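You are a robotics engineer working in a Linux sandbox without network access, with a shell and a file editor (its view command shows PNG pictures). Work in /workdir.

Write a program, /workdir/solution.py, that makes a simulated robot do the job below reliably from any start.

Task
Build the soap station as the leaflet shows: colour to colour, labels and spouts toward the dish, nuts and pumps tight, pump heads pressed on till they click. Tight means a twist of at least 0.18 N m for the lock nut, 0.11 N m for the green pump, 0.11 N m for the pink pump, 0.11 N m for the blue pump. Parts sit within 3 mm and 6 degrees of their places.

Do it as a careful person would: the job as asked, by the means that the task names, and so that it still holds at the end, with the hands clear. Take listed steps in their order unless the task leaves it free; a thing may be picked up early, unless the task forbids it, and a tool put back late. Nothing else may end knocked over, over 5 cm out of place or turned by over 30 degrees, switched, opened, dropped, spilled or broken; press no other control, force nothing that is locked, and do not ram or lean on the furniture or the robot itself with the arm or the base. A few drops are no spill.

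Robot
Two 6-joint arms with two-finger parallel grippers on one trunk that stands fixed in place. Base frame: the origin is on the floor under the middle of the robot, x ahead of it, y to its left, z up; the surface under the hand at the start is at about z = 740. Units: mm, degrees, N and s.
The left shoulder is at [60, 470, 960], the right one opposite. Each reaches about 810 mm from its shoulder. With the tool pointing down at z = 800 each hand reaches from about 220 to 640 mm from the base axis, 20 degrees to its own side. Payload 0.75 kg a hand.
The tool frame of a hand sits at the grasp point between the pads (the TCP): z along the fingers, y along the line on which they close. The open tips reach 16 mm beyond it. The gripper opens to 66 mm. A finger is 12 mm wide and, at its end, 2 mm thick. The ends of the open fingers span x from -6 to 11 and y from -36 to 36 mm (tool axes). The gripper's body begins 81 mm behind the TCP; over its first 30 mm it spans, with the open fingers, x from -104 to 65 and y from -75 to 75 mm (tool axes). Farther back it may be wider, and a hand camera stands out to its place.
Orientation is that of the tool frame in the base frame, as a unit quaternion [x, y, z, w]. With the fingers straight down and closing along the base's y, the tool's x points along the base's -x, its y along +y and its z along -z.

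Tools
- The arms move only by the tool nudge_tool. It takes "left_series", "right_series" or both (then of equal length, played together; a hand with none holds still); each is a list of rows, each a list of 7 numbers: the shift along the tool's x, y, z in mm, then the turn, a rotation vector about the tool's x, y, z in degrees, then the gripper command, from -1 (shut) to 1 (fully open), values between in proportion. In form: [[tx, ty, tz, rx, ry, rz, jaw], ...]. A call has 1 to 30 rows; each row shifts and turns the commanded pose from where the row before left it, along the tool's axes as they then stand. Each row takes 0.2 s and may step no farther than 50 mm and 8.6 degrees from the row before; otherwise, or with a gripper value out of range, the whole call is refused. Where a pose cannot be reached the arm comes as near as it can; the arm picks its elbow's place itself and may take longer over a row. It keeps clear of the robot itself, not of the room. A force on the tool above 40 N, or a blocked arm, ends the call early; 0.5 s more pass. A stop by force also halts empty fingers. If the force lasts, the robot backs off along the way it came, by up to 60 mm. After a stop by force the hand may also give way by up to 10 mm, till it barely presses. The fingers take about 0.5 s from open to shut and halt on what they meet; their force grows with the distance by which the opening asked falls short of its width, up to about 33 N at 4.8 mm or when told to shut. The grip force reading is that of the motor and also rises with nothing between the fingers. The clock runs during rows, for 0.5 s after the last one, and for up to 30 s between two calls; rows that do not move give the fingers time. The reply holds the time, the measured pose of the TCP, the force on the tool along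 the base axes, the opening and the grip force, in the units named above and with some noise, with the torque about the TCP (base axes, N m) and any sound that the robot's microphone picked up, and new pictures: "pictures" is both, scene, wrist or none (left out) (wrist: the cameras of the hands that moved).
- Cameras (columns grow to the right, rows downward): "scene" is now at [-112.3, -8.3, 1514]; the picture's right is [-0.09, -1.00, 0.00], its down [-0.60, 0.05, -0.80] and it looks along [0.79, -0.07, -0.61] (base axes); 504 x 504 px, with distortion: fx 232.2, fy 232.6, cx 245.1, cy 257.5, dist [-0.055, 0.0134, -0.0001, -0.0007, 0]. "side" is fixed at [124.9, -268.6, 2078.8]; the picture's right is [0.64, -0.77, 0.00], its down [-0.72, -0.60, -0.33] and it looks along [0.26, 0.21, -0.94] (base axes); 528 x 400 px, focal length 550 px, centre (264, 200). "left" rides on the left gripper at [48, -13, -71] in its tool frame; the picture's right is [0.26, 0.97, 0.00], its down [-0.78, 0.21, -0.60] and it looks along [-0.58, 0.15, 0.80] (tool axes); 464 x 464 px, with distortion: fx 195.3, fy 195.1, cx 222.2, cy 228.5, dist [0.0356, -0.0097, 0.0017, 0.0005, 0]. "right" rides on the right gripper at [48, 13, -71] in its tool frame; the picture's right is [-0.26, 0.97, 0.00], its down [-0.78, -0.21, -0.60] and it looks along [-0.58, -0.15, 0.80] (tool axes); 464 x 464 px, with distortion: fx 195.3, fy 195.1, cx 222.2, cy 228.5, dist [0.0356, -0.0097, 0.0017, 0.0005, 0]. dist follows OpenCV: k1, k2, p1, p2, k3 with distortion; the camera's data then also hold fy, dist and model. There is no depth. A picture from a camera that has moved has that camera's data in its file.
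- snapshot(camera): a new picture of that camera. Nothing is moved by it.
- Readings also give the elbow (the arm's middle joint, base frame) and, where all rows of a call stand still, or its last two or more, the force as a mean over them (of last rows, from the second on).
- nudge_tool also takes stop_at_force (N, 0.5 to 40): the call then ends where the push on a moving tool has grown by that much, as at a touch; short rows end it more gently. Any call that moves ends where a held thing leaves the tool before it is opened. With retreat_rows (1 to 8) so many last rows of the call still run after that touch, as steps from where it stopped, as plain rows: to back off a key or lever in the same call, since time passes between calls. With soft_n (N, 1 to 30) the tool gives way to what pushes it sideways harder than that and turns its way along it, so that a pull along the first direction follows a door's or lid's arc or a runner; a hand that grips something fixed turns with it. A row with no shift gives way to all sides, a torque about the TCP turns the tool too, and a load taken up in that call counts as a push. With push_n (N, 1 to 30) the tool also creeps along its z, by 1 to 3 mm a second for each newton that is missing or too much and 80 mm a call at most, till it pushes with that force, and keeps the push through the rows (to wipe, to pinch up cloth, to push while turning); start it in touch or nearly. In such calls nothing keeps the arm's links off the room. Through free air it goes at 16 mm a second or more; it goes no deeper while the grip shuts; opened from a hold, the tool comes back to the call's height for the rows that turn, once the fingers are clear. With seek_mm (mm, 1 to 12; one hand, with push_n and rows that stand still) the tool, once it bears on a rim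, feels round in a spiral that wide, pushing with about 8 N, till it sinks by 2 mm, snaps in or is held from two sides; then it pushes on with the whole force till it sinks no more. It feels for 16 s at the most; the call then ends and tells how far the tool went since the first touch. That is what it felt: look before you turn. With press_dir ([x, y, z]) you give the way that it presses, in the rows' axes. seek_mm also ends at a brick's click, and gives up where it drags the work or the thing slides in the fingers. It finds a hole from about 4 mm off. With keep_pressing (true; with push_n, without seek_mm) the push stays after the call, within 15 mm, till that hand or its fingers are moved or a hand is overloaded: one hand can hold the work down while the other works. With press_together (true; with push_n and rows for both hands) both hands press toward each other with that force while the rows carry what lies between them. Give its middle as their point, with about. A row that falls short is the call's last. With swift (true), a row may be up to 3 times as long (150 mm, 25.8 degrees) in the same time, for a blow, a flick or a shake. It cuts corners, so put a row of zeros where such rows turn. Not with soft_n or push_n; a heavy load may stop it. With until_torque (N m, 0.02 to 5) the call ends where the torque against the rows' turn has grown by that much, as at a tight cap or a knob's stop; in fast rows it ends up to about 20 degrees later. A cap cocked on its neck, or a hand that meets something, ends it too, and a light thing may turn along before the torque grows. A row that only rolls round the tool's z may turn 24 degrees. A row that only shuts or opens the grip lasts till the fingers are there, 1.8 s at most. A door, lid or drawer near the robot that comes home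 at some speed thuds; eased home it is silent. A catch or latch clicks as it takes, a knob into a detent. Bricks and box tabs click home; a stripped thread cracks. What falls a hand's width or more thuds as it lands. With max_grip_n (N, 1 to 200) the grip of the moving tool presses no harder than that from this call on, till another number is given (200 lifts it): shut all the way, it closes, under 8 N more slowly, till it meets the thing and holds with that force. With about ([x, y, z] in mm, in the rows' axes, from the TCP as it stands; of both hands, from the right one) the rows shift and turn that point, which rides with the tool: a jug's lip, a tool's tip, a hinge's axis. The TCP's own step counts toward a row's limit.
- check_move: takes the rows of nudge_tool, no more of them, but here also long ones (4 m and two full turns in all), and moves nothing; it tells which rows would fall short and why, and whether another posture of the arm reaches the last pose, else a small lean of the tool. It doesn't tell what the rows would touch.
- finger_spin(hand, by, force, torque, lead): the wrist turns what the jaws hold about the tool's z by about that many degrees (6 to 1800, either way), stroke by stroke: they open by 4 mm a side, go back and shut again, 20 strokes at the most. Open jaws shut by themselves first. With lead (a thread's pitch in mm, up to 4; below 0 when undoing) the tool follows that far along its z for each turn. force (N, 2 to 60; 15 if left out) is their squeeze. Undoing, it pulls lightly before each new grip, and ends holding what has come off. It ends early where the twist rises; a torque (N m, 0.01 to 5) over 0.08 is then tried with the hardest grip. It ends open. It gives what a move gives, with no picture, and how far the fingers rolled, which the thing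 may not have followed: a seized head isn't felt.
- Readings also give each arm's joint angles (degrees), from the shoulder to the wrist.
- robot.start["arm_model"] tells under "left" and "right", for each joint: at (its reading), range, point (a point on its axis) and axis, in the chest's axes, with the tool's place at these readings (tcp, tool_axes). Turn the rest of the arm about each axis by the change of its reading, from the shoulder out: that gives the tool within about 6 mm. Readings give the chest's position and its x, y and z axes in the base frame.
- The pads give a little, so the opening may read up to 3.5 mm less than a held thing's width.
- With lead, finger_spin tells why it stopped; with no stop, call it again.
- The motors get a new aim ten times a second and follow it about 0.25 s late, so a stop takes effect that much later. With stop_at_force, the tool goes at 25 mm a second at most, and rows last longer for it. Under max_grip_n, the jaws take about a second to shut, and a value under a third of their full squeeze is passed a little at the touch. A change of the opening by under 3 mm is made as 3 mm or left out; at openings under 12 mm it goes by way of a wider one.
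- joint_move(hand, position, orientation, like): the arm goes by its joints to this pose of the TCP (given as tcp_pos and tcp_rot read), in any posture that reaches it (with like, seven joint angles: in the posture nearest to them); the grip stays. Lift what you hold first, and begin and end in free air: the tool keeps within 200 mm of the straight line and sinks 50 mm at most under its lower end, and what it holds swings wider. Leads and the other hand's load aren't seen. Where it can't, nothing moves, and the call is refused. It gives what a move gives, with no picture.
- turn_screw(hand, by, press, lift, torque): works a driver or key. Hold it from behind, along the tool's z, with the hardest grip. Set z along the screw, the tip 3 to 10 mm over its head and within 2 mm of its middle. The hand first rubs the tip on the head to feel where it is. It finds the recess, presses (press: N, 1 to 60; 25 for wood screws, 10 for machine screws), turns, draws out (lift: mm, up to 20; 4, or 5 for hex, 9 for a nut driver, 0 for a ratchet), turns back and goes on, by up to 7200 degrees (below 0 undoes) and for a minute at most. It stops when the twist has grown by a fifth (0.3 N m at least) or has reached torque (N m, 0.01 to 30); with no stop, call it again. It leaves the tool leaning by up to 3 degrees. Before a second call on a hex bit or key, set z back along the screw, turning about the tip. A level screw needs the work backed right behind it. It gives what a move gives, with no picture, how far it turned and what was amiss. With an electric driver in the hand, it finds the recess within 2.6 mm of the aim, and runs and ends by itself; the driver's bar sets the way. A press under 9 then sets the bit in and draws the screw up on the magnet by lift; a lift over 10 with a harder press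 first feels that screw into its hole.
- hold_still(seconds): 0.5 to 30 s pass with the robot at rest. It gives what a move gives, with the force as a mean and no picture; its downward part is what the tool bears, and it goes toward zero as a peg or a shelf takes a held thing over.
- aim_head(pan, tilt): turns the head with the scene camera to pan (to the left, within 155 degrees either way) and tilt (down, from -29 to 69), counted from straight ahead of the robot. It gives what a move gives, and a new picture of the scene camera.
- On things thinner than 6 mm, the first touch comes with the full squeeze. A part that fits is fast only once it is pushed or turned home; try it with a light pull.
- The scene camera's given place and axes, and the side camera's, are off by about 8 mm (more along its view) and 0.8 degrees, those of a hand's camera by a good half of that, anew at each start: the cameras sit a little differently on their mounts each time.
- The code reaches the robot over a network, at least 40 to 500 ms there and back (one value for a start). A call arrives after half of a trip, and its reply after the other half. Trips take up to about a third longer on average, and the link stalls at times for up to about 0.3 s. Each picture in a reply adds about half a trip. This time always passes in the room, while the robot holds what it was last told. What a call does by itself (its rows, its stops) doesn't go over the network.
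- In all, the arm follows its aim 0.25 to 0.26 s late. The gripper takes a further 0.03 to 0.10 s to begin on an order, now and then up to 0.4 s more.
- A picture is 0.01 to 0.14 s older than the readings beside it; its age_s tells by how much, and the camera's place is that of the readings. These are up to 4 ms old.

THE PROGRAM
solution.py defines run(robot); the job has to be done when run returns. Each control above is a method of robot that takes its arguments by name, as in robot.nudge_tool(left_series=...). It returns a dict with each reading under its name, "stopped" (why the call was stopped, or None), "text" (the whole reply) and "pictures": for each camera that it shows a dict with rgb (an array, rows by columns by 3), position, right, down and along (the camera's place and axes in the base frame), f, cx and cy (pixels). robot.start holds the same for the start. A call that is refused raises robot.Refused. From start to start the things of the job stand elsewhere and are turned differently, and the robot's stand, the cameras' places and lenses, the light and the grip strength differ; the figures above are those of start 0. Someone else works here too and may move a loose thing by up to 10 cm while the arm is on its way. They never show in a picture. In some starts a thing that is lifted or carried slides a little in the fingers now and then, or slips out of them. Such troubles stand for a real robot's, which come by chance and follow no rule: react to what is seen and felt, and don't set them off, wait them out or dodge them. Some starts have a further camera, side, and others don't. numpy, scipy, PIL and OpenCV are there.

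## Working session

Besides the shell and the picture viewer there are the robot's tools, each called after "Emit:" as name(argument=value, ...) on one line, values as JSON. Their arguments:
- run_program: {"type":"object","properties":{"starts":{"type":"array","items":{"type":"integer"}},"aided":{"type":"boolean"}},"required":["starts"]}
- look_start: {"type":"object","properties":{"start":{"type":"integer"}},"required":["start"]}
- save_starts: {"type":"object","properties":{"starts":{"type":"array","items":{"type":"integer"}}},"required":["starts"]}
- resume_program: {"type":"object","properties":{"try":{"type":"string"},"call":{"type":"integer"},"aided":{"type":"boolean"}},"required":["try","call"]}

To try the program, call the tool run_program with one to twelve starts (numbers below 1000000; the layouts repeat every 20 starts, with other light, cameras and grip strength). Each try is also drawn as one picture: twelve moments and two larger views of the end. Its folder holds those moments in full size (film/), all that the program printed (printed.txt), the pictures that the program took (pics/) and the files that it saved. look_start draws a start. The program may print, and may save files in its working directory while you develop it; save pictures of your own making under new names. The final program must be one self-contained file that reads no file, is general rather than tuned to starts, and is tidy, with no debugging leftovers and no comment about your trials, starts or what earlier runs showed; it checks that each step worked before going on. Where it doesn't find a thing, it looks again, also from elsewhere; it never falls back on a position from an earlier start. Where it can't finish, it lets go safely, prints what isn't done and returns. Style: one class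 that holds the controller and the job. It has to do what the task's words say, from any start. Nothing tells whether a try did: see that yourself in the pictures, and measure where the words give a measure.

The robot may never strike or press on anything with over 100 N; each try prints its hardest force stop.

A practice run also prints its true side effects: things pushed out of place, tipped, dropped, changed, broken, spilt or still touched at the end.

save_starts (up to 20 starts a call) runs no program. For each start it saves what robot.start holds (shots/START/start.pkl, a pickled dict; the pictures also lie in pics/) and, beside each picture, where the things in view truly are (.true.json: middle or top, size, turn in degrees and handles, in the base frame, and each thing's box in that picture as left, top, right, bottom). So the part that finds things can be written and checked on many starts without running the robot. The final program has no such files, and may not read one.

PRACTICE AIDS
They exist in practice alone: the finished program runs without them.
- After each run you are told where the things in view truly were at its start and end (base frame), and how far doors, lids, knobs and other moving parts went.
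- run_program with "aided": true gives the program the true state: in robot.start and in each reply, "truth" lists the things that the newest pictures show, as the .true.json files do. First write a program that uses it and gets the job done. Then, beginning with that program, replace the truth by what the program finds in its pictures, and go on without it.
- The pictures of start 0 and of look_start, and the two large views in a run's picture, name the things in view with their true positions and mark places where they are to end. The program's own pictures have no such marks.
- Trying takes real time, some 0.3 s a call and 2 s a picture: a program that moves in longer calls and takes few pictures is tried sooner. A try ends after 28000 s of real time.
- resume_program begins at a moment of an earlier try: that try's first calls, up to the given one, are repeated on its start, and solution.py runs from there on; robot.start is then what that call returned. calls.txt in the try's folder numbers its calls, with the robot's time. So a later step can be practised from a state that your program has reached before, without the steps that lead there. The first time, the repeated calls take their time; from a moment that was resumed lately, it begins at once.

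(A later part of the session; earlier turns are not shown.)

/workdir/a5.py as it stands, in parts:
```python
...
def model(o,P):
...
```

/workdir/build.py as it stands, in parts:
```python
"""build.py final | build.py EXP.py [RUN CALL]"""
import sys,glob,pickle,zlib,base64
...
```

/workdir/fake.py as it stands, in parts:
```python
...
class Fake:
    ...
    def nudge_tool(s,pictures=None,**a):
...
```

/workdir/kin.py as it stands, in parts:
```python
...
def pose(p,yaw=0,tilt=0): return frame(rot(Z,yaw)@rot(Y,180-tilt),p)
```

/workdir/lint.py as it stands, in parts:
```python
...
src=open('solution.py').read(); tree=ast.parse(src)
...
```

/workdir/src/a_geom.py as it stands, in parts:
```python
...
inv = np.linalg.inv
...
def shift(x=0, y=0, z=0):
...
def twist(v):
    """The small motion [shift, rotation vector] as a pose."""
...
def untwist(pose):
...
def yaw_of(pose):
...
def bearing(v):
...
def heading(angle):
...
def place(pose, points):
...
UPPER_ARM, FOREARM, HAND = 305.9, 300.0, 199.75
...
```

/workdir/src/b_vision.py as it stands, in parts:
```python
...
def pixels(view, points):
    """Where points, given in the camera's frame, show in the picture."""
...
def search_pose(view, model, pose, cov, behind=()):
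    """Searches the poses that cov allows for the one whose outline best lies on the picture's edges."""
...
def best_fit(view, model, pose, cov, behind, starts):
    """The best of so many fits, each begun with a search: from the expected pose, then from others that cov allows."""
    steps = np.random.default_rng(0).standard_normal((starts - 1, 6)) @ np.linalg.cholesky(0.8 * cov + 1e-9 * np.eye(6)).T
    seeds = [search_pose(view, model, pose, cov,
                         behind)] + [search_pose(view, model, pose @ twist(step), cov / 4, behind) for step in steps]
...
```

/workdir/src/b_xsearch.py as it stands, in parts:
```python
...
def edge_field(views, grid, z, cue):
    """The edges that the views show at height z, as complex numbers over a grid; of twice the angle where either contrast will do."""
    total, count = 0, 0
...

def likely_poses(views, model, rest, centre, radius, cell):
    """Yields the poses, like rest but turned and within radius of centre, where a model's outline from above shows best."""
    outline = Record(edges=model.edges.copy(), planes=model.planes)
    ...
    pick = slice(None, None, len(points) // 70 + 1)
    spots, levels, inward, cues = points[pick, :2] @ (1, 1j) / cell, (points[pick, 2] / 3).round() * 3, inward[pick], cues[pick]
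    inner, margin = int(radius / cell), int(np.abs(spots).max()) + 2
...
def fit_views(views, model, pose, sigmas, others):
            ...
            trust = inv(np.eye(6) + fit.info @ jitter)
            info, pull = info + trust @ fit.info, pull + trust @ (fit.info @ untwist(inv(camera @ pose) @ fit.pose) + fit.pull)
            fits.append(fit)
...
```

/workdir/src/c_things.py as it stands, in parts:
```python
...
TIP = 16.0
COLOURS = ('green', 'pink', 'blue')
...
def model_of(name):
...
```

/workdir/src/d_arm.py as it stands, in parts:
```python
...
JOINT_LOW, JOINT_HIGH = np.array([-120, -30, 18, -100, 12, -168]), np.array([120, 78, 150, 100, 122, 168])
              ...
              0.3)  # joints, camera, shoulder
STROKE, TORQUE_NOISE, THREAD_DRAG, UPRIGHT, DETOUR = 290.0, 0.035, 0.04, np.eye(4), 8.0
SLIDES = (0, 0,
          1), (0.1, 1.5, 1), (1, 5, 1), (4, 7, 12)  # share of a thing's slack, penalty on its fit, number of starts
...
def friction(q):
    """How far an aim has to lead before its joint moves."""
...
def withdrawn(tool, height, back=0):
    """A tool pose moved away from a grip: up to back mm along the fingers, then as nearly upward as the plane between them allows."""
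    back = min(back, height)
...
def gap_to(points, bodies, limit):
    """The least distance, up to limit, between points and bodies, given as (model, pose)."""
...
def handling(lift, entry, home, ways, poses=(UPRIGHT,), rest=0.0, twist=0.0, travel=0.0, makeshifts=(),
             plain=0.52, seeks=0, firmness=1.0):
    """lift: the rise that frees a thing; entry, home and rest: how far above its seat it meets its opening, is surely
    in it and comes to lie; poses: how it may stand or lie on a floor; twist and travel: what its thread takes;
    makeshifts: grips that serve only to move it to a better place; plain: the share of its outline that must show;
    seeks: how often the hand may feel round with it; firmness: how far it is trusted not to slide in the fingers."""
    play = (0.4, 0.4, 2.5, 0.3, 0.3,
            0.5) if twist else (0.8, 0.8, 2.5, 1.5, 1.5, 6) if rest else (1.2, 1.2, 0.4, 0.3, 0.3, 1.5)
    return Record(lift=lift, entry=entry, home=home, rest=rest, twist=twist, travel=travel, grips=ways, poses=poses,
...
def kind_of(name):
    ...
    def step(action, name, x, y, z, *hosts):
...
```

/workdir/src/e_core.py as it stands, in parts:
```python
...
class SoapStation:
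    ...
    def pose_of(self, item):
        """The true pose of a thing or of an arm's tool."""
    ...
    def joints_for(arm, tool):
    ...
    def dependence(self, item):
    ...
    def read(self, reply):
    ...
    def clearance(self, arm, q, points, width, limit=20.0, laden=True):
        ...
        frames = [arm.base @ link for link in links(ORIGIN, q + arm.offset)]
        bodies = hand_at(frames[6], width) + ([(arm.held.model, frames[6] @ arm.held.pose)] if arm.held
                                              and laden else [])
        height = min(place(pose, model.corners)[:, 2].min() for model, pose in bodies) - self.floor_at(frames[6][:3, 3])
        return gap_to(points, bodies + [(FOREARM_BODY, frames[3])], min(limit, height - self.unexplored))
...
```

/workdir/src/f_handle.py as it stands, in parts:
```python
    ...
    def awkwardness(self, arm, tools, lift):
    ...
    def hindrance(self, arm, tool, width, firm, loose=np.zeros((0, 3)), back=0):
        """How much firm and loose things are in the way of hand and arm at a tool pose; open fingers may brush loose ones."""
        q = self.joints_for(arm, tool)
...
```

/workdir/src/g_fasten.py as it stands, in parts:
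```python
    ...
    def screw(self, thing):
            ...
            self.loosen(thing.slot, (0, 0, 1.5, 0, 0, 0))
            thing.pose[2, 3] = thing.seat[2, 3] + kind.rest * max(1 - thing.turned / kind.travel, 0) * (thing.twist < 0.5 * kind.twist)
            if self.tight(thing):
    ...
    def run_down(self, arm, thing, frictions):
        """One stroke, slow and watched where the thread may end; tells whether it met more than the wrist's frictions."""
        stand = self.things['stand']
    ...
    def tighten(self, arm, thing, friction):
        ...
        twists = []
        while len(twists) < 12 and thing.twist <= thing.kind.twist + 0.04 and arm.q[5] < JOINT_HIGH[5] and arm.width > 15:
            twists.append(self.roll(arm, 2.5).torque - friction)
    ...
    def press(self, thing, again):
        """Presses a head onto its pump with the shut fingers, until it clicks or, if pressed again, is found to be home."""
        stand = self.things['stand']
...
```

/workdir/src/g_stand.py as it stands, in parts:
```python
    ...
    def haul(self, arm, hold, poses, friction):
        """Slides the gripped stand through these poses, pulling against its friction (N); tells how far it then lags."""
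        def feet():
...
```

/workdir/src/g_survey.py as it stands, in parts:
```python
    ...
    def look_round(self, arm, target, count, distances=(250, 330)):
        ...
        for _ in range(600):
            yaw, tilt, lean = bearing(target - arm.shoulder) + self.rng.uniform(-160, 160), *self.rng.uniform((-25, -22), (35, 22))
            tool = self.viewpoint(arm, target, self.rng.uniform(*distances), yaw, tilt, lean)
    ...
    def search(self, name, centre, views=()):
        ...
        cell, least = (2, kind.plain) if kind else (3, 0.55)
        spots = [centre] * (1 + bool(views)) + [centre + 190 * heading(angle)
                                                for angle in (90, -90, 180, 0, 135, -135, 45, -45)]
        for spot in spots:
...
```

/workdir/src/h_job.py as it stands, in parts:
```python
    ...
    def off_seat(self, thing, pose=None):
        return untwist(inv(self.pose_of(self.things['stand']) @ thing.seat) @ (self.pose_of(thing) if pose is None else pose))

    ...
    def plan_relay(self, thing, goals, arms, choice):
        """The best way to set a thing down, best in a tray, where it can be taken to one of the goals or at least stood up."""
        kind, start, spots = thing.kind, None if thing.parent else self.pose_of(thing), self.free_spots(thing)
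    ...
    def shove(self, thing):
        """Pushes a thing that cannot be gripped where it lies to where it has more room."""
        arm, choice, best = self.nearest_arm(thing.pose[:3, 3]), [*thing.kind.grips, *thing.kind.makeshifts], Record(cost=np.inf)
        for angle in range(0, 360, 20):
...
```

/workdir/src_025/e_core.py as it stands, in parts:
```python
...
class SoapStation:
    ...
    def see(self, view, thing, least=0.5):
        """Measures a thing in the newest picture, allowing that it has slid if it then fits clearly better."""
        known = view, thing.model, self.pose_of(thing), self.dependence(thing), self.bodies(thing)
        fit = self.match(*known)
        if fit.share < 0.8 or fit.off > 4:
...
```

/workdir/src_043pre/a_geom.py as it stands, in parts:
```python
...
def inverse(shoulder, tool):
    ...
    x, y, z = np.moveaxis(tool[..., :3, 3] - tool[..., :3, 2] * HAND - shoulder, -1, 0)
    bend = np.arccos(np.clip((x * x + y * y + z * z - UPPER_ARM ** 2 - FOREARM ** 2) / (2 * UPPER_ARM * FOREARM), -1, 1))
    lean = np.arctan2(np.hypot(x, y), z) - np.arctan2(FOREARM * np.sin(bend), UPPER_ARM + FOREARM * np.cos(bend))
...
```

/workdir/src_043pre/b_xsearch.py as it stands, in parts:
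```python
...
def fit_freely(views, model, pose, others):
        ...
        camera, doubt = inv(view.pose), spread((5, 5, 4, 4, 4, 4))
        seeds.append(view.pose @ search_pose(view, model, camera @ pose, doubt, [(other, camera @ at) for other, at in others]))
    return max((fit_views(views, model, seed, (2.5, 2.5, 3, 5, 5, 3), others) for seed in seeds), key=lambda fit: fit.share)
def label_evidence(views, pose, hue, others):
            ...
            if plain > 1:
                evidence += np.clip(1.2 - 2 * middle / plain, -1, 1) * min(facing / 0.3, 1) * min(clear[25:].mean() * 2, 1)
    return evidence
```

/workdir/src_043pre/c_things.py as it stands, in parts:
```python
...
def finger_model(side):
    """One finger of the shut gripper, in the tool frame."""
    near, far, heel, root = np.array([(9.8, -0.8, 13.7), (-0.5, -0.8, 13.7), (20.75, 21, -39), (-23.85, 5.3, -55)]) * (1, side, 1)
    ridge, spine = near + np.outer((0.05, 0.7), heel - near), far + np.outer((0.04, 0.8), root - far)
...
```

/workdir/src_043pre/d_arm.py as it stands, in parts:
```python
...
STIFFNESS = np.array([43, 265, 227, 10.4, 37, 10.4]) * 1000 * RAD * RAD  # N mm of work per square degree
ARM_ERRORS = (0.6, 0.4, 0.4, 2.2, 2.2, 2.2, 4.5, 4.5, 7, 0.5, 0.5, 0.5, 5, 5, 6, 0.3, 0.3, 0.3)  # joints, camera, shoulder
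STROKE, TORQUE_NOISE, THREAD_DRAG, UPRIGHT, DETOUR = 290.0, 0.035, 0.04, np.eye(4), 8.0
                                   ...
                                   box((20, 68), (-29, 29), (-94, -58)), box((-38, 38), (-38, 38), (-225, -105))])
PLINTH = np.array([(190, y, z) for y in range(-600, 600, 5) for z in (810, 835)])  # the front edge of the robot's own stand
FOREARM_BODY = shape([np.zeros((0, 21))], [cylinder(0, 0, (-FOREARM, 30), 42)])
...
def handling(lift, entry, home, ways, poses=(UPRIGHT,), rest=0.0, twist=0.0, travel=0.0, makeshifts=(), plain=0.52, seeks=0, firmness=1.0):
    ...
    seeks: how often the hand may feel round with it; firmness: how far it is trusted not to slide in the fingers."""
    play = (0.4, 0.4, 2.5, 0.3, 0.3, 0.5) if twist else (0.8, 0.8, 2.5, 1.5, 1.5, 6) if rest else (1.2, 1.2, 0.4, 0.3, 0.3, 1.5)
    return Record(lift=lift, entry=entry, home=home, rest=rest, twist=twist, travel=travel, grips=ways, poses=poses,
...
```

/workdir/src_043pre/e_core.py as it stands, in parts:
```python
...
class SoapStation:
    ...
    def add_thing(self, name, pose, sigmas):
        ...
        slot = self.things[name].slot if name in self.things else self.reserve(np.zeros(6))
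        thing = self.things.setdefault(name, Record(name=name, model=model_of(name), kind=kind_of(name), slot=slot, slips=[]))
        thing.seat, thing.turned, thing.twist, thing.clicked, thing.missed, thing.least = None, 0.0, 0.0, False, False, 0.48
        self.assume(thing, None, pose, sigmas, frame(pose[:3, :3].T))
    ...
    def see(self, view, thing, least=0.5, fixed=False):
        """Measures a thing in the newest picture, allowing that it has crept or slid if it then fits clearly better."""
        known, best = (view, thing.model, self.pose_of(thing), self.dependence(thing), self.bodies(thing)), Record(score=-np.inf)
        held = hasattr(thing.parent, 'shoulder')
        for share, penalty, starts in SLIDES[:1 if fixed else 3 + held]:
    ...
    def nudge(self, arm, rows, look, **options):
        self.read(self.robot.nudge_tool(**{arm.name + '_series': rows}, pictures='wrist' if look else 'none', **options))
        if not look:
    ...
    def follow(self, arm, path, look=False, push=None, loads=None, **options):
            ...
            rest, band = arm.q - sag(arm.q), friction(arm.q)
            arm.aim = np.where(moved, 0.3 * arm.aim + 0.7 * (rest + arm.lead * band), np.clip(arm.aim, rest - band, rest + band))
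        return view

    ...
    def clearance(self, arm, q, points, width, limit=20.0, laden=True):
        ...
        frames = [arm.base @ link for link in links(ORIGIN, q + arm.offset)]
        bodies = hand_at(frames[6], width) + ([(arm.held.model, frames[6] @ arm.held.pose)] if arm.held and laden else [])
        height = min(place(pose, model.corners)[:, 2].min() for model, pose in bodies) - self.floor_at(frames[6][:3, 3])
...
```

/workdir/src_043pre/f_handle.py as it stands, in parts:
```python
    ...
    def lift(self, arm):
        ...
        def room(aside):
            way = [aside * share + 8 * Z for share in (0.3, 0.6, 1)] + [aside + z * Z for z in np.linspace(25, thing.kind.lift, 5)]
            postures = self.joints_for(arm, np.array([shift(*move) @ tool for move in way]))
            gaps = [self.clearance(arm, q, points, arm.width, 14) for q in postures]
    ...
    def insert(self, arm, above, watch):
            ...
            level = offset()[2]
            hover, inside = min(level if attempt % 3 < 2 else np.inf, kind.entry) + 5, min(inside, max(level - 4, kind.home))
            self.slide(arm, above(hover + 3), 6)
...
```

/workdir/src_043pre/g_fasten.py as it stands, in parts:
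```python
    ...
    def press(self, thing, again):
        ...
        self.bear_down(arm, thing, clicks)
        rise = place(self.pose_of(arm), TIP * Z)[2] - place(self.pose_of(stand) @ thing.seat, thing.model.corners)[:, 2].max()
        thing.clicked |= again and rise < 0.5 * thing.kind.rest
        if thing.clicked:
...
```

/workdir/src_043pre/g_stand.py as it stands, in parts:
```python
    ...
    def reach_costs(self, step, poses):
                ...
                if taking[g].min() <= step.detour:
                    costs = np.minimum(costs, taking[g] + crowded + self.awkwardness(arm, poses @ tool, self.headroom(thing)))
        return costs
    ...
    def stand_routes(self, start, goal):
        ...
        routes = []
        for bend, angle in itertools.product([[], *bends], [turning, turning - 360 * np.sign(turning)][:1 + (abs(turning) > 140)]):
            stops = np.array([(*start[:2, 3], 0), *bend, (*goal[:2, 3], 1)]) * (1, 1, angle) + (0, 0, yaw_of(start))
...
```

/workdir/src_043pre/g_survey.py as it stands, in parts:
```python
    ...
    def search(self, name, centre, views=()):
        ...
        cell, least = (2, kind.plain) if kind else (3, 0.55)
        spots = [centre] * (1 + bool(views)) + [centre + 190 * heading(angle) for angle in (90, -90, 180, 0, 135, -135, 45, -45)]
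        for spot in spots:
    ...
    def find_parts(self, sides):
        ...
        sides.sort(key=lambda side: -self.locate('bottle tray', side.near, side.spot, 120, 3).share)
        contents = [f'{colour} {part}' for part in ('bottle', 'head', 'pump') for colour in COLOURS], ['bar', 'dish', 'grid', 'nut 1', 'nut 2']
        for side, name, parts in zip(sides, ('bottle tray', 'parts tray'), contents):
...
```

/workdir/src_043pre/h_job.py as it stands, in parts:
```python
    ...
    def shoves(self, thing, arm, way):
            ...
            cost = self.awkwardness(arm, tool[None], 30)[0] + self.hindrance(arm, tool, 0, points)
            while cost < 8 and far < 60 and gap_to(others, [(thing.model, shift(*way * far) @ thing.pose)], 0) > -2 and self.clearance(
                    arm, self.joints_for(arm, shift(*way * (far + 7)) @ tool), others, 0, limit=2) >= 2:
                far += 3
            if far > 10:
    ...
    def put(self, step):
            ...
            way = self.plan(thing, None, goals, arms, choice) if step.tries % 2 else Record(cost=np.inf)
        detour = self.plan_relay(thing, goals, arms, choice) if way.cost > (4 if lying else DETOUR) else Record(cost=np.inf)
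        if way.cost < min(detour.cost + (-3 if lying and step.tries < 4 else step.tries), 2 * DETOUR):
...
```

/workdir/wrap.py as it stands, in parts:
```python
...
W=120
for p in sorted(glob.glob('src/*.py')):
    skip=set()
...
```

```bash
cd /workdir && cat > e1.py <<'EOF'
import re,glob
def S(f,a,b):
    """replace, ignoring how whitespace is laid out in a"""
    p='src/'+f; s=open(p).read(); pat=r'\s+'.join(map(re.escape,a.split())); m=re.findall(pat,s); assert len(m)==1,(f,a,len(m))
    open(p,'w').write(re.sub(pat,lambda _:b,s))
S('a_geom.py','bend = np.arccos(np.clip((x * x + y * y + z * z - UPPER_ARM ** 2 - FOREARM ** 2) / (2 * UPPER_ARM * FOREARM), -1, 1))',
'''cosine = (x * x + y * y + z * z - UPPER_ARM ** 2 - FOREARM ** 2) / (2 * UPPER_ARM * FOREARM)
    bend = np.arccos(np.clip(cosine, -1, 1))''')
S('b_vision.py','''steps = np.random.default_rng(0).standard_normal((starts - 1, 6)) @ np.linalg.cholesky(0.8 * cov + 1e-9 * np.eye(6)).T
 seeds = [search_pose(view, model, pose, cov, behind)] + [search_pose(view, model, pose @ twist(step), cov / 4, behind) for step in steps]''',
'''root = np.linalg.cholesky(0.8 * cov + 1e-9 * np.eye(6))
    steps = np.random.default_rng(0).standard_normal((starts - 1, 6)) @ root.T
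    seeds = [search_pose(view, model, pose, cov, behind)]
    seeds += [search_pose(view, model, pose @ twist(step), cov / 4, behind) for step in steps]''')
S('b_xsearch.py','"""The edges that the views show at height z, as complex numbers over a grid; of twice the angle where either contrast will do."""',
'''"""The edges that the views show at height z, as complex numbers over a grid.

    Their angle is doubled where either contrast will do.
    """''')
S('b_xsearch.py','''"""Yields the poses, like rest but turned and within radius of centre, where a model's outline from above shows best."""''',
'''"""Yields the poses, like rest but turned and near centre, where a model's outline from above shows best."""''')
S('b_xsearch.py','spots, levels, inward, cues = points[pick, :2] @ (1, 1j) / cell, (points[pick, 2] / 3).round() * 3, inward[pick], cues[pick]',
'''spots, levels = points[pick, :2] @ (1, 1j) / cell, (points[pick, 2] / 3).round() * 3
    inward, cues = inward[pick], cues[pick]''')
S('b_xsearch.py','info, pull = info + trust @ fit.info, pull + trust @ (fit.info @ untwist(inv(camera @ pose) @ fit.pose) + fit.pull)',
'''info = info + trust @ fit.info
            pull = pull + trust @ (fit.info @ untwist(inv(camera @ pose) @ fit.pose) + fit.pull)''')
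S('b_xsearch.py','seeds.append(view.pose @ search_pose(view, model, camera @ pose, doubt, [(other, camera @ at) for other, at in others]))',
'''behind = [(other, camera @ at) for other, at in others]
        seeds.append(view.pose @ search_pose(view, model, camera @ pose, doubt, behind))''')
S('b_xsearch.py','evidence += np.clip(1.2 - 2 * middle / plain, -1, 1) * min(facing / 0.3, 1) * min(clear[25:].mean() * 2, 1)',
'''weight = min(facing / 0.3, 1) * min(clear[25:].mean() * 2, 1)
                evidence += weight * np.clip(1.2 - 2 * middle / plain, -1, 1)''')
S('c_things.py','near, far, heel, root = np.array([(9.8, -0.8, 13.7), (-0.5, -0.8, 13.7), (20.75, 21, -39), (-23.85, 5.3, -55)]) * (1, side, 1)',
'''outline = np.array([(9.8, -0.8, 13.7), (-0.5, -0.8, 13.7), (20.75, 21, -39), (-23.85, 5.3, -55)])
    near, far, heel, root = outline * (1, side, 1)''')
S('d_arm.py','''"""A tool pose moved away from a grip: up to back mm along the fingers, then as nearly upward as the plane between them allows."""''',
'''"""A tool pose moved away from a grip: up to back mm along the fingers, then upward in the plane between them."""''')
S('d_arm.py','ARM_ERRORS = (0.6, 0.4, 0.4, 2.2, 2.2, 2.2, 4.5, 4.5, 7, 0.5, 0.5, 0.5, 5, 5, 6, 0.3, 0.3, 0.3) # joints, camera, shoulder',
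'''ARM_ERRORS = (0.6, 0.4, 0.4, 2.2, 2.2, 2.2,  # deviations of the joints' readings,
              4.5, 4.5, 7, 0.5, 0.5, 0.5,  # of the camera's place on the hand
              5, 5, 6, 0.3, 0.3, 0.3)  # and of the shoulder's place''')
S('d_arm.py','''STROKE, TORQUE_NOISE, THREAD_DRAG, UPRIGHT, DETOUR = 290.0, 0.035, 0.04, np.eye(4), 8.0
SLIDES = (0, 0, 1), (0.1, 1.5, 1), (1, 5, 1), (4, 7, 12) # share of a thing's slack, penalty on its fit, number of starts''',
'''STROKE = 290.0  # how far the wrist rolls in one stroke of screwing
TORQUE_NOISE, THREAD_DRAG = 0.035, 0.04  # N m
DETOUR = 8.0  # the cost of setting a thing down and taking it anew
UPRIGHT = np.eye(4)
# Ways in which a thing may have slid: share of its slack, penalty on its fit, number of searches.
SLIDES = (0, 0, 1), (0.1, 1.5, 1), (1, 5, 1), (4, 7, 12)''')
S('d_arm.py','''PLINTH = np.array([(190, y, z) for y in range(-600, 600, 5) for z in (810, 835)]) # the front edge of the robot's own stand''',
'''PLINTH = np.array([(190, y, z) for y in range(-600, 600, 5) for z in (810, 835)])  # the edge of the robot's own base''')
S('d_arm.py','''play = (0.4, 0.4, 2.5, 0.3, 0.3, 0.5) if twist else (0.8, 0.8, 2.5, 1.5, 1.5, 6) if rest else (1.2, 1.2, 0.4, 0.3, 0.3, 1.5)''',
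'''screwed, pressed, laid = (0.4, 0.4, 2.5, 0.3, 0.3, 0.5), (0.8, 0.8, 2.5, 1.5, 1.5, 6), (1.2, 1.2, 0.4, 0.3, 0.3, 1.5)
    play = screwed if twist else pressed if rest else laid'''.replace('screwed, pressed, laid = (0.4, 0.4, 2.5, 0.3, 0.3, 0.5), (0.8, 0.8, 2.5, 1.5, 1.5, 6), (1.2, 1.2, 0.4, 0.3, 0.3, 1.5)','screwed, pressed = (0.4, 0.4, 2.5, 0.3, 0.3, 0.5), (0.8, 0.8, 2.5, 1.5, 1.5, 6)').replace('else laid','else (1.2, 1.2, 0.4, 0.3, 0.3, 1.5)'))
S('d_arm.py','''"""lift: the rise that frees a thing; entry, home and rest: how far above its seat it meets its opening, is surely
    in it and comes to lie; poses: how it may stand or lie on a floor; twist and travel: what its thread takes;
    makeshifts: grips that serve only to move it to a better place; plain: the share of its outline that must show;
    seeks: how often the hand may feel round with it; firmness: how far it is trusted not to slide in the fingers."""''',
'''"""How a kind of part is handled.

    lift: the rise that frees it
    entry, home, rest: how far above its seat it meets its opening, is surely in it, and comes to lie
    ways: its grips; makeshifts: those that serve only to move it to a better place
    poses: how it may stand or lie on a floor
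    twist, travel: the torque and the turning that its thread takes
    plain: the share of its outline that must show
    seeks: how often the hand may feel round with it
    firmness: how far it is trusted not to slide in the fingers
    """''')
S('e_core.py','''thing = self.things.setdefault(name, Record(name=name, model=model_of(name), kind=kind_of(name), slot=slot, slips=[]))
 thing.seat, thing.turned, thing.twist, thing.clicked, thing.missed, thing.least = None, 0.0, 0.0, False, False, 0.48''',
'''thing = self.things.setdefault(name, Record(name=name, slot=slot, slips=[]))
        thing.model, thing.kind, thing.seat = model_of(name), kind_of(name), None
        thing.turned, thing.twist, thing.clicked, thing.missed, thing.least = 0.0, 0.0, False, False, 0.48''')
S('e_core.py','''known, best = (view, thing.model, self.pose_of(thing), self.dependence(thing), self.bodies(thing)), Record(score=-np.inf)
 held = hasattr(thing.parent, 'shoulder')''',
'''known = view, thing.model, self.pose_of(thing), self.dependence(thing), self.bodies(thing)
        best, held = Record(score=-np.inf), hasattr(thing.parent, 'shoulder')''')
S('e_core.py','''self.read(self.robot.nudge_tool(**{arm.name + '_series': rows}, pictures='wrist' if look else 'none', **options))''',
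'''options[arm.name + '_series'] = rows
        self.read(self.robot.nudge_tool(pictures='wrist' if look else 'none', **options))''')
S('e_core.py','''arm.aim = np.where(moved, 0.3 * arm.aim + 0.7 * (rest + arm.lead * band), np.clip(arm.aim, rest - band, rest + band))''',
'''arm.aim = np.where(moved, 0.3 * arm.aim + 0.7 * (rest + arm.lead * band),
                               np.clip(arm.aim, rest - band, rest + band))''')
S('e_core.py','''bodies = hand_at(frames[6], width) + ([(arm.held.model, frames[6] @ arm.held.pose)] if arm.held and laden else [])''',
'''bodies = hand_at(frames[6], width)
        if arm.held and laden:
            bodies.append((arm.held.model, frames[6] @ arm.held.pose))''')
S('f_handle.py','''"""How much firm and loose things are in the way of hand and arm at a tool pose; open fingers may brush loose ones."""''',
'''"""How much firm and loose things hinder hand and arm at a tool pose; open fingers may brush loose ones."""''')
S('f_handle.py','''way = [aside * share + 8 * Z for share in (0.3, 0.6, 1)] + [aside + z * Z for z in np.linspace(25, thing.kind.lift, 5)]''',
'''way = [aside * share + 8 * Z for share in (0.3, 0.6, 1)]
            way += [aside + z * Z for z in np.linspace(25, thing.kind.lift, 5)]''')
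S('f_handle.py','''hover, inside = min(level if attempt % 3 < 2 else np.inf, kind.entry) + 5, min(inside, max(level - 4, kind.home))''',
'''hover = min(level if attempt % 3 < 2 else np.inf, kind.entry) + 5
            inside = min(inside, max(level - 4, kind.home))''')
S('g_fasten.py','''thing.pose[2, 3] = thing.seat[2, 3] + kind.rest * max(1 - thing.turned / kind.travel, 0) * (thing.twist < 0.5 * kind.twist)''',
'''to_go = max(1 - thing.turned / kind.travel, 0) * (thing.twist < 0.5 * kind.twist)
            thing.pose[2, 3] = thing.seat[2, 3] + kind.rest * to_go''')
S('g_fasten.py','''"""One stroke, slow and watched where the thread may end; tells whether it met more than the wrist's frictions."""''',
'''"""One stroke, slow and watched where the thread may end; tells whether it met more than friction."""''')
S('g_fasten.py','''while len(twists) < 12 and thing.twist <= thing.kind.twist + 0.04 and arm.q[5] < JOINT_HIGH[5] and arm.width > 15:''',
'''while (len(twists) < 12 and thing.twist <= thing.kind.twist + 0.04
               and arm.q[5] < JOINT_HIGH[5] and arm.width > 15):''')
S('g_fasten.py','''"""Presses a head onto its pump with the shut fingers, until it clicks or, if pressed again, is found to be home."""''',
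'''"""Presses a head down with the shut fingers until it clicks or, if pressed again, is found to be home."""''')
S('g_fasten.py','''rise = place(self.pose_of(arm), TIP * Z)[2] - place(self.pose_of(stand) @ thing.seat, thing.model.corners)[:, 2].max()
 thing.clicked |= again and rise < 0.5 * thing.kind.rest''',
'''home = place(self.pose_of(stand) @ thing.seat, thing.model.corners)[:, 2].max()
        thing.clicked |= again and place(self.pose_of(arm), TIP * Z)[2] - home < 0.5 * thing.kind.rest''')
S('g_stand.py','''"""Slides the gripped stand through these poses, pulling against its friction (N); tells how far it then lags."""''',
'''"""Slides the gripped stand through these poses against its friction (N); tells how far it then lags."""''')
S('g_stand.py','''costs = np.minimum(costs, taking[g] + crowded + self.awkwardness(arm, poses @ tool, self.headroom(thing)))''',
'''putting = self.awkwardness(arm, poses @ tool, self.headroom(thing))
                    costs = np.minimum(costs, taking[g] + crowded + putting)''')
S('g_stand.py','''for bend, angle in itertools.product([[], *bends], [turning, turning - 360 * np.sign(turning)][:1 + (abs(turning) > 140)]):''',
'''angles = [turning, turning - 360 * np.sign(turning)] if abs(turning) > 140 else [turning]
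        for bend, angle in itertools.product([[], *bends], angles):''')
S('g_survey.py','''yaw, tilt, lean = bearing(target - arm.shoulder) + self.rng.uniform(-160, 160), *self.rng.uniform((-25, -22), (35, 22))''',
'''yaw = bearing(target - arm.shoulder) + self.rng.uniform(-160, 160)
            tilt, lean = self.rng.uniform((-25, -22), (35, 22))''')
S('g_survey.py','''spots = [centre] * (1 + bool(views)) + [centre + 190 * heading(angle) for angle in (90, -90, 180, 0, 135, -135, 45, -45)]''',
'''spots = [centre] * (1 + bool(views))
        spots += [centre + 190 * heading(angle) for angle in (90, -90, 180, 0, 135, -135, 45, -45)]''')
S('g_survey.py','''contents = [f'{colour} {part}' for part in ('bottle', 'head', 'pump') for colour in COLOURS], ['bar', 'dish', 'grid', 'nut 1', 'nut 2']''',
'''contents = ([f'{colour} {part}' for part in ('bottle', 'head', 'pump') for colour in COLOURS],
                    ['bar', 'dish', 'grid', 'nut 1', 'nut 2'])''')
S('h_job.py','''return untwist(inv(self.pose_of(self.things['stand']) @ thing.seat) @ (self.pose_of(thing) if pose is None else pose))''',
'''seat = self.pose_of(self.things['stand']) @ thing.seat
        return untwist(inv(seat) @ (self.pose_of(thing) if pose is None else pose))''')
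S('h_job.py','''"""The best way to set a thing down, best in a tray, where it can be taken to one of the goals or at least stood up."""''',
'''"""The best way to set a thing down where it can be taken on to one of the goals, or at least stood up."""''')
S('h_job.py','''arm, choice, best = self.nearest_arm(thing.pose[:3, 3]), [*thing.kind.grips, *thing.kind.makeshifts], Record(cost=np.inf)''',
'''arm, best = self.nearest_arm(thing.pose[:3, 3]), Record(cost=np.inf)
        choice = [*thing.kind.grips, *thing.kind.makeshifts]''')
S('h_job.py','''while cost < 8 and far < 60 and gap_to(others, [(thing.model, shift(*way * far) @ thing.pose)], 0) > -2 and self.clearance(
 arm, self.joints_for(arm, shift(*way * (far + 7)) @ tool), others, 0, limit=2) >= 2:
 far += 3''',
'''while cost < 8 and far < 60 and gap_to(others, [(thing.model, shift(*way * far) @ thing.pose)], 0) > -2:
                if self.clearance(arm, self.joints_for(arm, shift(*way * (far + 7)) @ tool), others, 0, limit=2) < 2:
                    break
                far += 3''')
S('h_job.py','''detour = self.plan_relay(thing, goals, arms, choice) if way.cost > (4 if lying else DETOUR) else Record(cost=np.inf)''',
'''awkward = way.cost > (4 if lying else DETOUR)
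        detour = self.plan_relay(thing, goals, arms, choice) if awkward else Record(cost=np.inf)''')
S('h_job.py','''return thing.parent is self.things['stand'] and { 'put': True, 'screw': self.tight(thing), 'press': thing.clicked, 'turn': abs(yaw_of(thing.pose)) < 2.5}[step.action]''',
'''met = {'put': True, 'screw': self.tight(thing), 'press': thing.clicked, 'turn': abs(yaw_of(thing.pose)) < 2.5}
        return thing.parent is self.things['stand'] and met[step.action]''')

def D(name,doc):
    hits=[]
    for p in glob.glob('src/*.py'):
        s=open(p).read()
        for m in re.finditer(r'^( *)def %s\(.*:\n'%name,s,re.M):
            if len(m.group(1))<=4 and not s[m.end():].lstrip().startswith('"""'): hits.append((p,s,m))
    assert len(hits)==1,(name,len(hits))
    p,s,m=hits[0]; open(p,'w').write(s[:m.end()]+m.group(1)+'    """'+doc+'"""\n'+s[m.end():])
for name,doc in dict(
 edge='Samples along a straight edge from a to b.',
 shape="A thing's model: the outline by which it is found, and the solids that hide and hinder.",
 make_view='A picture with its camera, and a mask of what the fingers hide.',
 lookup='The values of an image at these pixels.',
 hand_at='The fingers and the body of a gripper, as (model, pose).',
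 long_grips='Ways to hold a long flat thing across its width, best at its middle.',
 renew='Forgets what is known of these unknowns.',
 nudge='Plays rows on one arm, and returns its picture if asked to look.',
 slide='Moves the tool straight to a pose.',
 bodies='All things but these, as (model, pose).',
 obstacles='Points on the skins of all things but these.',
 make_room='Parks the other arm if it is in the way.',
 take='Grips a thing, lifts it and measures how it lies in the fingers.',
 stand_places='The poses between the trays to which the stand may be moved.',
 nearest_arm='The arm that is nearest to a point, with the other one out of its way.',
 find_parts='Finds the trays and what lies in them, in the pictures that each arm took on its side.',
 fetch="Takes a thing as planned, unless the plan's arm already holds it.",
 assemble='Works through the leaflet; each panel is reviewed before the next one is begun.',
 prepare='Finds everything, and lays out the steps.').items(): D(name,doc)
s=open('src/a_geom.py').read()
open('src/a_geom.py','w').write('''"""Builds the soap station as its leaflet shows.

The parts are found by fitting models of their outlines to the pictures. One Kalman filter holds the
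errors of the arms and their cameras and the poses of all things, and every picture corrects it, so
that the hands are steered by sight. Each step is checked, and taken up again if it has failed.
"""
'''+s)
s=open('build.py').read()
s=s.replace("src=''.join(l for l in src.splitlines(True) if not re.match(r'\\s*(note\\(|self\\.checkpoint\\()',l))","src=''.join(l for l in src.splitlines(True) if not re.match(r'\\s*(note\\(|self\\.checkpoint\\()',l))\n    src=re.sub(r'\\n{4,}','\\n\\n\\n',src)")
open('build.py','w').write(s)
EOF
python e1.py && python build.py final && python lint.py && python same.py
```

```text
2297 lines
once: ['run', '__init__']
attrs never read {None}
blank runs []
-    bend = np.arccos(np.clip((x * x + y * y + z * z - UPPER_ARM ** 2 - FOREARM ** 2) / (2 * UPPER_ARM * FOREARM), -1, 1))
+    cosine = (x * x + y * y + z * z - UPPER_ARM ** 2 - FOREARM ** 2) / (2 * UPPER_ARM * FOREARM)
+    bend = np.arccos(np.clip(cosine, -1, 1))
-    steps = np.random.default_rng(0).standard_normal((starts - 1, 6)) @ np.linalg.cholesky(0.8 * cov + 1e-09 * np.eye(6)).T
-    seeds = [search_pose(view, model, pose, cov, behind)] + [search_pose(view, model, pose @ twist(step), cov / 4, behind) for step in steps]
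+    root = np.linalg.cholesky(0.8 * cov + 1e-09 * np.eye(6))
+    steps = np.random.default_rng(0).standard_normal((starts - 1, 6)) @ root.T
+    seeds = [search_pose(view, model, pose, cov, behind)]
+    seeds += [search_pose(view, model, pose @ twist(step), cov / 4, behind) for step in steps]
-    spots, levels, inward, cues = (points[pick, :2] @ (1, 1j) / cell, (points[pick, 2] / 3).round() * 3, inward[pick], cues[pick])
+    spots, levels = (points[pick, :2] @ (1, 1j) / cell, (points[pick, 2] / 3).round() * 3)
+    inward, cues = (inward[pick], cues[pick])
-            info, pull = (info + trust @ fit.info, pull + trust @ (fit.info @ untwist(inv(camera @ pose) @ fit.pose) + fit.pull))
+            info = info + trust @ fit.info
+            pull = pull + trust @ (fit.info @ untwist(inv(camera @ pose) @ fit.pose) + fit.pull)
-        seeds.append(view.pose @ search_pose(view, model, camera @ pose, doubt, [(other, camera @ at) for other, at in others]))
+        behind = [(other, camera @ at) for other, at in others]
+        seeds.append(view.pose @ search_pose(view, model, camera @ pose, doubt, behind))
-                evidence += np.clip(1.2 - 2 * middle / plain, -1, 1) * min(facing / 0.3, 1) * min(clear[25:].mean() * 2, 1)
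+                weight = min(facing / 0.3, 1) * min(clear[25:].mean() * 2, 1)
+                evidence += weight * np.clip(1.2 - 2 * middle / plain, -1, 1)
-    near, far, heel, root = np.array([(9.8, -0.8, 13.7), (-0.5, -0.8, 13.7), (20.75, 21, -39), (-23.85, 5.3, -55)]) * (1, side, 1)
+    outline = np.array([(9.8, -0.8, 13.7), (-0.5, -0.8, 13.7), (20.75, 21, -39), (-23.85, 5.3, -55)])
+    near, far, heel, root = outline * (1, side, 1)
-STROKE, TORQUE_NOISE, THREAD_DRAG, UPRIGHT, DETOUR = (290.0, 0.035, 0.04, np.eye(4), 8.0)
+STROKE = 290.0
+TORQUE_NOISE, THREAD_DRAG = (0.035, 0.04)
+DETOUR = 8.0
+UPRIGHT = np.eye(4)
-    play = (0.4, 0.4, 2.5, 0.3, 0.3, 0.5) if twist else (0.8, 0.8, 2.5, 1.5, 1.5, 6) if rest else (1.2, 1.2, 0.4, 0.3, 0.3, 1.5)
+    screwed, pressed = ((0.4, 0.4, 2.5, 0.3, 0.3, 0.5), (0.8, 0.8, 2.5, 1.5, 1.5, 6))
+    play = screwed if twist else pressed if rest else (1.2, 1.2, 0.4, 0.3, 0.3, 1.5)
-        thing = self.things.setdefault(name, Record(name=name, model=model_of(name), kind=kind_of(name), slot=slot, slips=[]))
-        thing.seat, thing.turned, thing.twist, thing.clicked, thing.missed, thing.least = (None, 0.0, 0.0, False, False, 0.48)
+        thing = self.things.setdefault(name, Record(name=name, slot=slot, slips=[]))
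+        thing.model, thing.kind, thing.seat = (model_of(name), kind_of(name), None)
+        thing.turned, thing.twist, thing.clicked, thing.missed, thing.least = (0.0, 0.0, False, False, 0.48)
-        known, best = ((view, thing.model, self.pose_of(thing), self.dependence(thing), self.bodies(thing)), Record(score=-np.inf))
-        held = hasattr(thing.parent, 'shoulder')
+        known = (view, thing.model, self.pose_of(thing), self.dependence(thing), self.bodies(thing))
+        best, held = (Record(score=-np.inf), hasattr(thing.parent, 'shoulder'))
-        self.read(self.robot.nudge_tool(**{arm.name + '_series': rows}, pictures='wrist' if look else 'none', **options))
+        options[arm.name + '_series'] = rows
+        self.read(self.robot.nudge_tool(pictures='wrist' if look else 'none', **options))
-        bodies = hand_at(frames[6], width) + ([(arm.held.model, frames[6] @ arm.held.pose)] if arm.held and laden else [])
+        bodies = hand_at(frames[6], width)
+        if arm.held and laden:
+            bodies.append((arm.held.model, frames[6] @ arm.held.pose))
-            way = [aside * share + 8 * Z for share in (0.3, 0.6, 1)] + [aside + z * Z for z in np.linspace(25, thing.kind.lift, 5)]
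+            way = [aside * share + 8 * Z for share in (0.3, 0.6, 1)]
+            way += [aside + z * Z for z in np.linspace(25, thing.kind.lift, 5)]
-            hover, inside = (min(level if attempt % 3 < 2 else np.inf, kind.entry) + 5, min(inside, max(level - 4, kind.home)))
+            hover = min(level if attempt % 3 < 2 else np.inf, kind.entry) + 5
+            inside = min(inside, max(level - 4, kind.home))
-            thing.pose[2, 3] = thing.seat[2, 3] + kind.rest * max(1 - thing.turned / kind.travel, 0) * (thing.twist < 0.5 * kind.twist)
+            to_go = max(1 - thing.turned / kind.travel, 0) * (thing.twist < 0.5 * kind.twist)
+            thing.pose[2, 3] = thing.seat[2, 3] + kind.rest * to_go
-        rise = place(self.pose_of(arm), TIP * Z)[2] - place(self.pose_of(stand) @ thing.seat, thing.model.corners)[:, 2].max()
-        thing.clicked |= again and rise < 0.5 * thing.kind.rest
+        home = place(self.pose_of(stand) @ thing.seat, thing.model.corners)[:, 2].max()
+        thing.clicked |= again and place(self.pose_of(arm), TIP * Z)[2] - home < 0.5 * thing.kind.rest
-                    costs = np.minimum(costs, taking[g] + crowded + self.awkwardness(arm, poses @ tool, self.headroom(thing)))
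+                    putting = self.awkwardness(arm, poses @ tool, self.headroom(thing))
+                    costs = np.minimum(costs, taking[g] + crowded + putting)
-        for bend, angle in itertools.product([[], *bends], [turning, turning - 360 * np.sign(turning)][:1 + (abs(turning) > 140)]):
+        angles = [turning, turning - 360 * np.sign(turning)] if abs(turning) > 140 else [turning]
+        for bend, angle in itertools.product([[], *bends], angles):
-            yaw, tilt, lean = (bearing(target - arm.shoulder) + self.rng.uniform(-160, 160), *self.rng.uniform((-25, -22), (35, 22)))
+            yaw = bearing(target - arm.shoulder) + self.rng.uniform(-160, 160)
+            tilt, lean = self.rng.uniform((-25, -22), (35, 22))
-        spots = [centre] * (1 + bool(views)) + [centre + 190 * heading(angle) for angle in (90, -90, 180, 0, 135, -135, 45, -45)]
+        spots = [centre] * (1 + bool(views))
+        spots += [centre + 190 * heading(angle) for angle in (90, -90, 180, 0, 135, -135, 45, -45)]
-        return untwist(inv(self.pose_of(self.things['stand']) @ thing.seat) @ (self.pose_of(thing) if pose is None else pose))
+        seat = self.pose_of(self.things['stand']) @ thing.seat
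+        return untwist(inv(seat) @ (self.pose_of(thing) if pose is None else pose))
-            while cost < 8 and far < 60 and (gap_to(others, [(thing.model, shift(*way * far) @ thing.pose)], 0) > -2) and (self.clearance(arm, self.joints_for(arm, shift(*way * (far + 7)) @
+            while cost < 8 and far < 60 and (gap_to(others, [(thing.model, shift(*way * far) @ thing.pose)], 0) > -2):
+                if self.clearance(arm, self.joints_for(arm, shift(*way * (far + 7)) @ tool), others, 0, limit=2) < 2:
+                    break
-        arm, choice, best = (self.nearest_arm(thing.pose[:3, 3]), [*thing.kind.grips, *thing.kind.makeshifts], Record(cost=np.inf))
+        arm, best = (self.nearest_arm(thing.pose[:3, 3]), Record(cost=np.inf))
+        choice = [*thing.kind.grips, *thing.kind.makeshifts]
-        detour = self.plan_relay(thing, goals, arms, choice) if way.cost > (4 if lying else DETOUR) else Record(cost=np.inf)
+        awkward = way.cost > (4 if lying else DETOUR)
+        detour = self.plan_relay(thing, goals, arms, choice) if awkward else Record(cost=np.inf)
-        return thing.parent is self.things['stand'] and {'put': True, 'screw': self.tight(thing), 'press': thing.clicked, 'turn': abs(yaw_of(thing.pose)) < 2.5}[step.action]
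+        met = {'put': True, 'screw': self.tight(thing), 'press': thing.clicked, 'turn': abs(yaw_of(thing.pose)) < 2.5}
+        return thing.parent is self.things['stand'] and met[step.action]
```

```bash
cd /workdir && cp -r src src_043 && cp solution.py final_043.py
```

```text
(no output)
```

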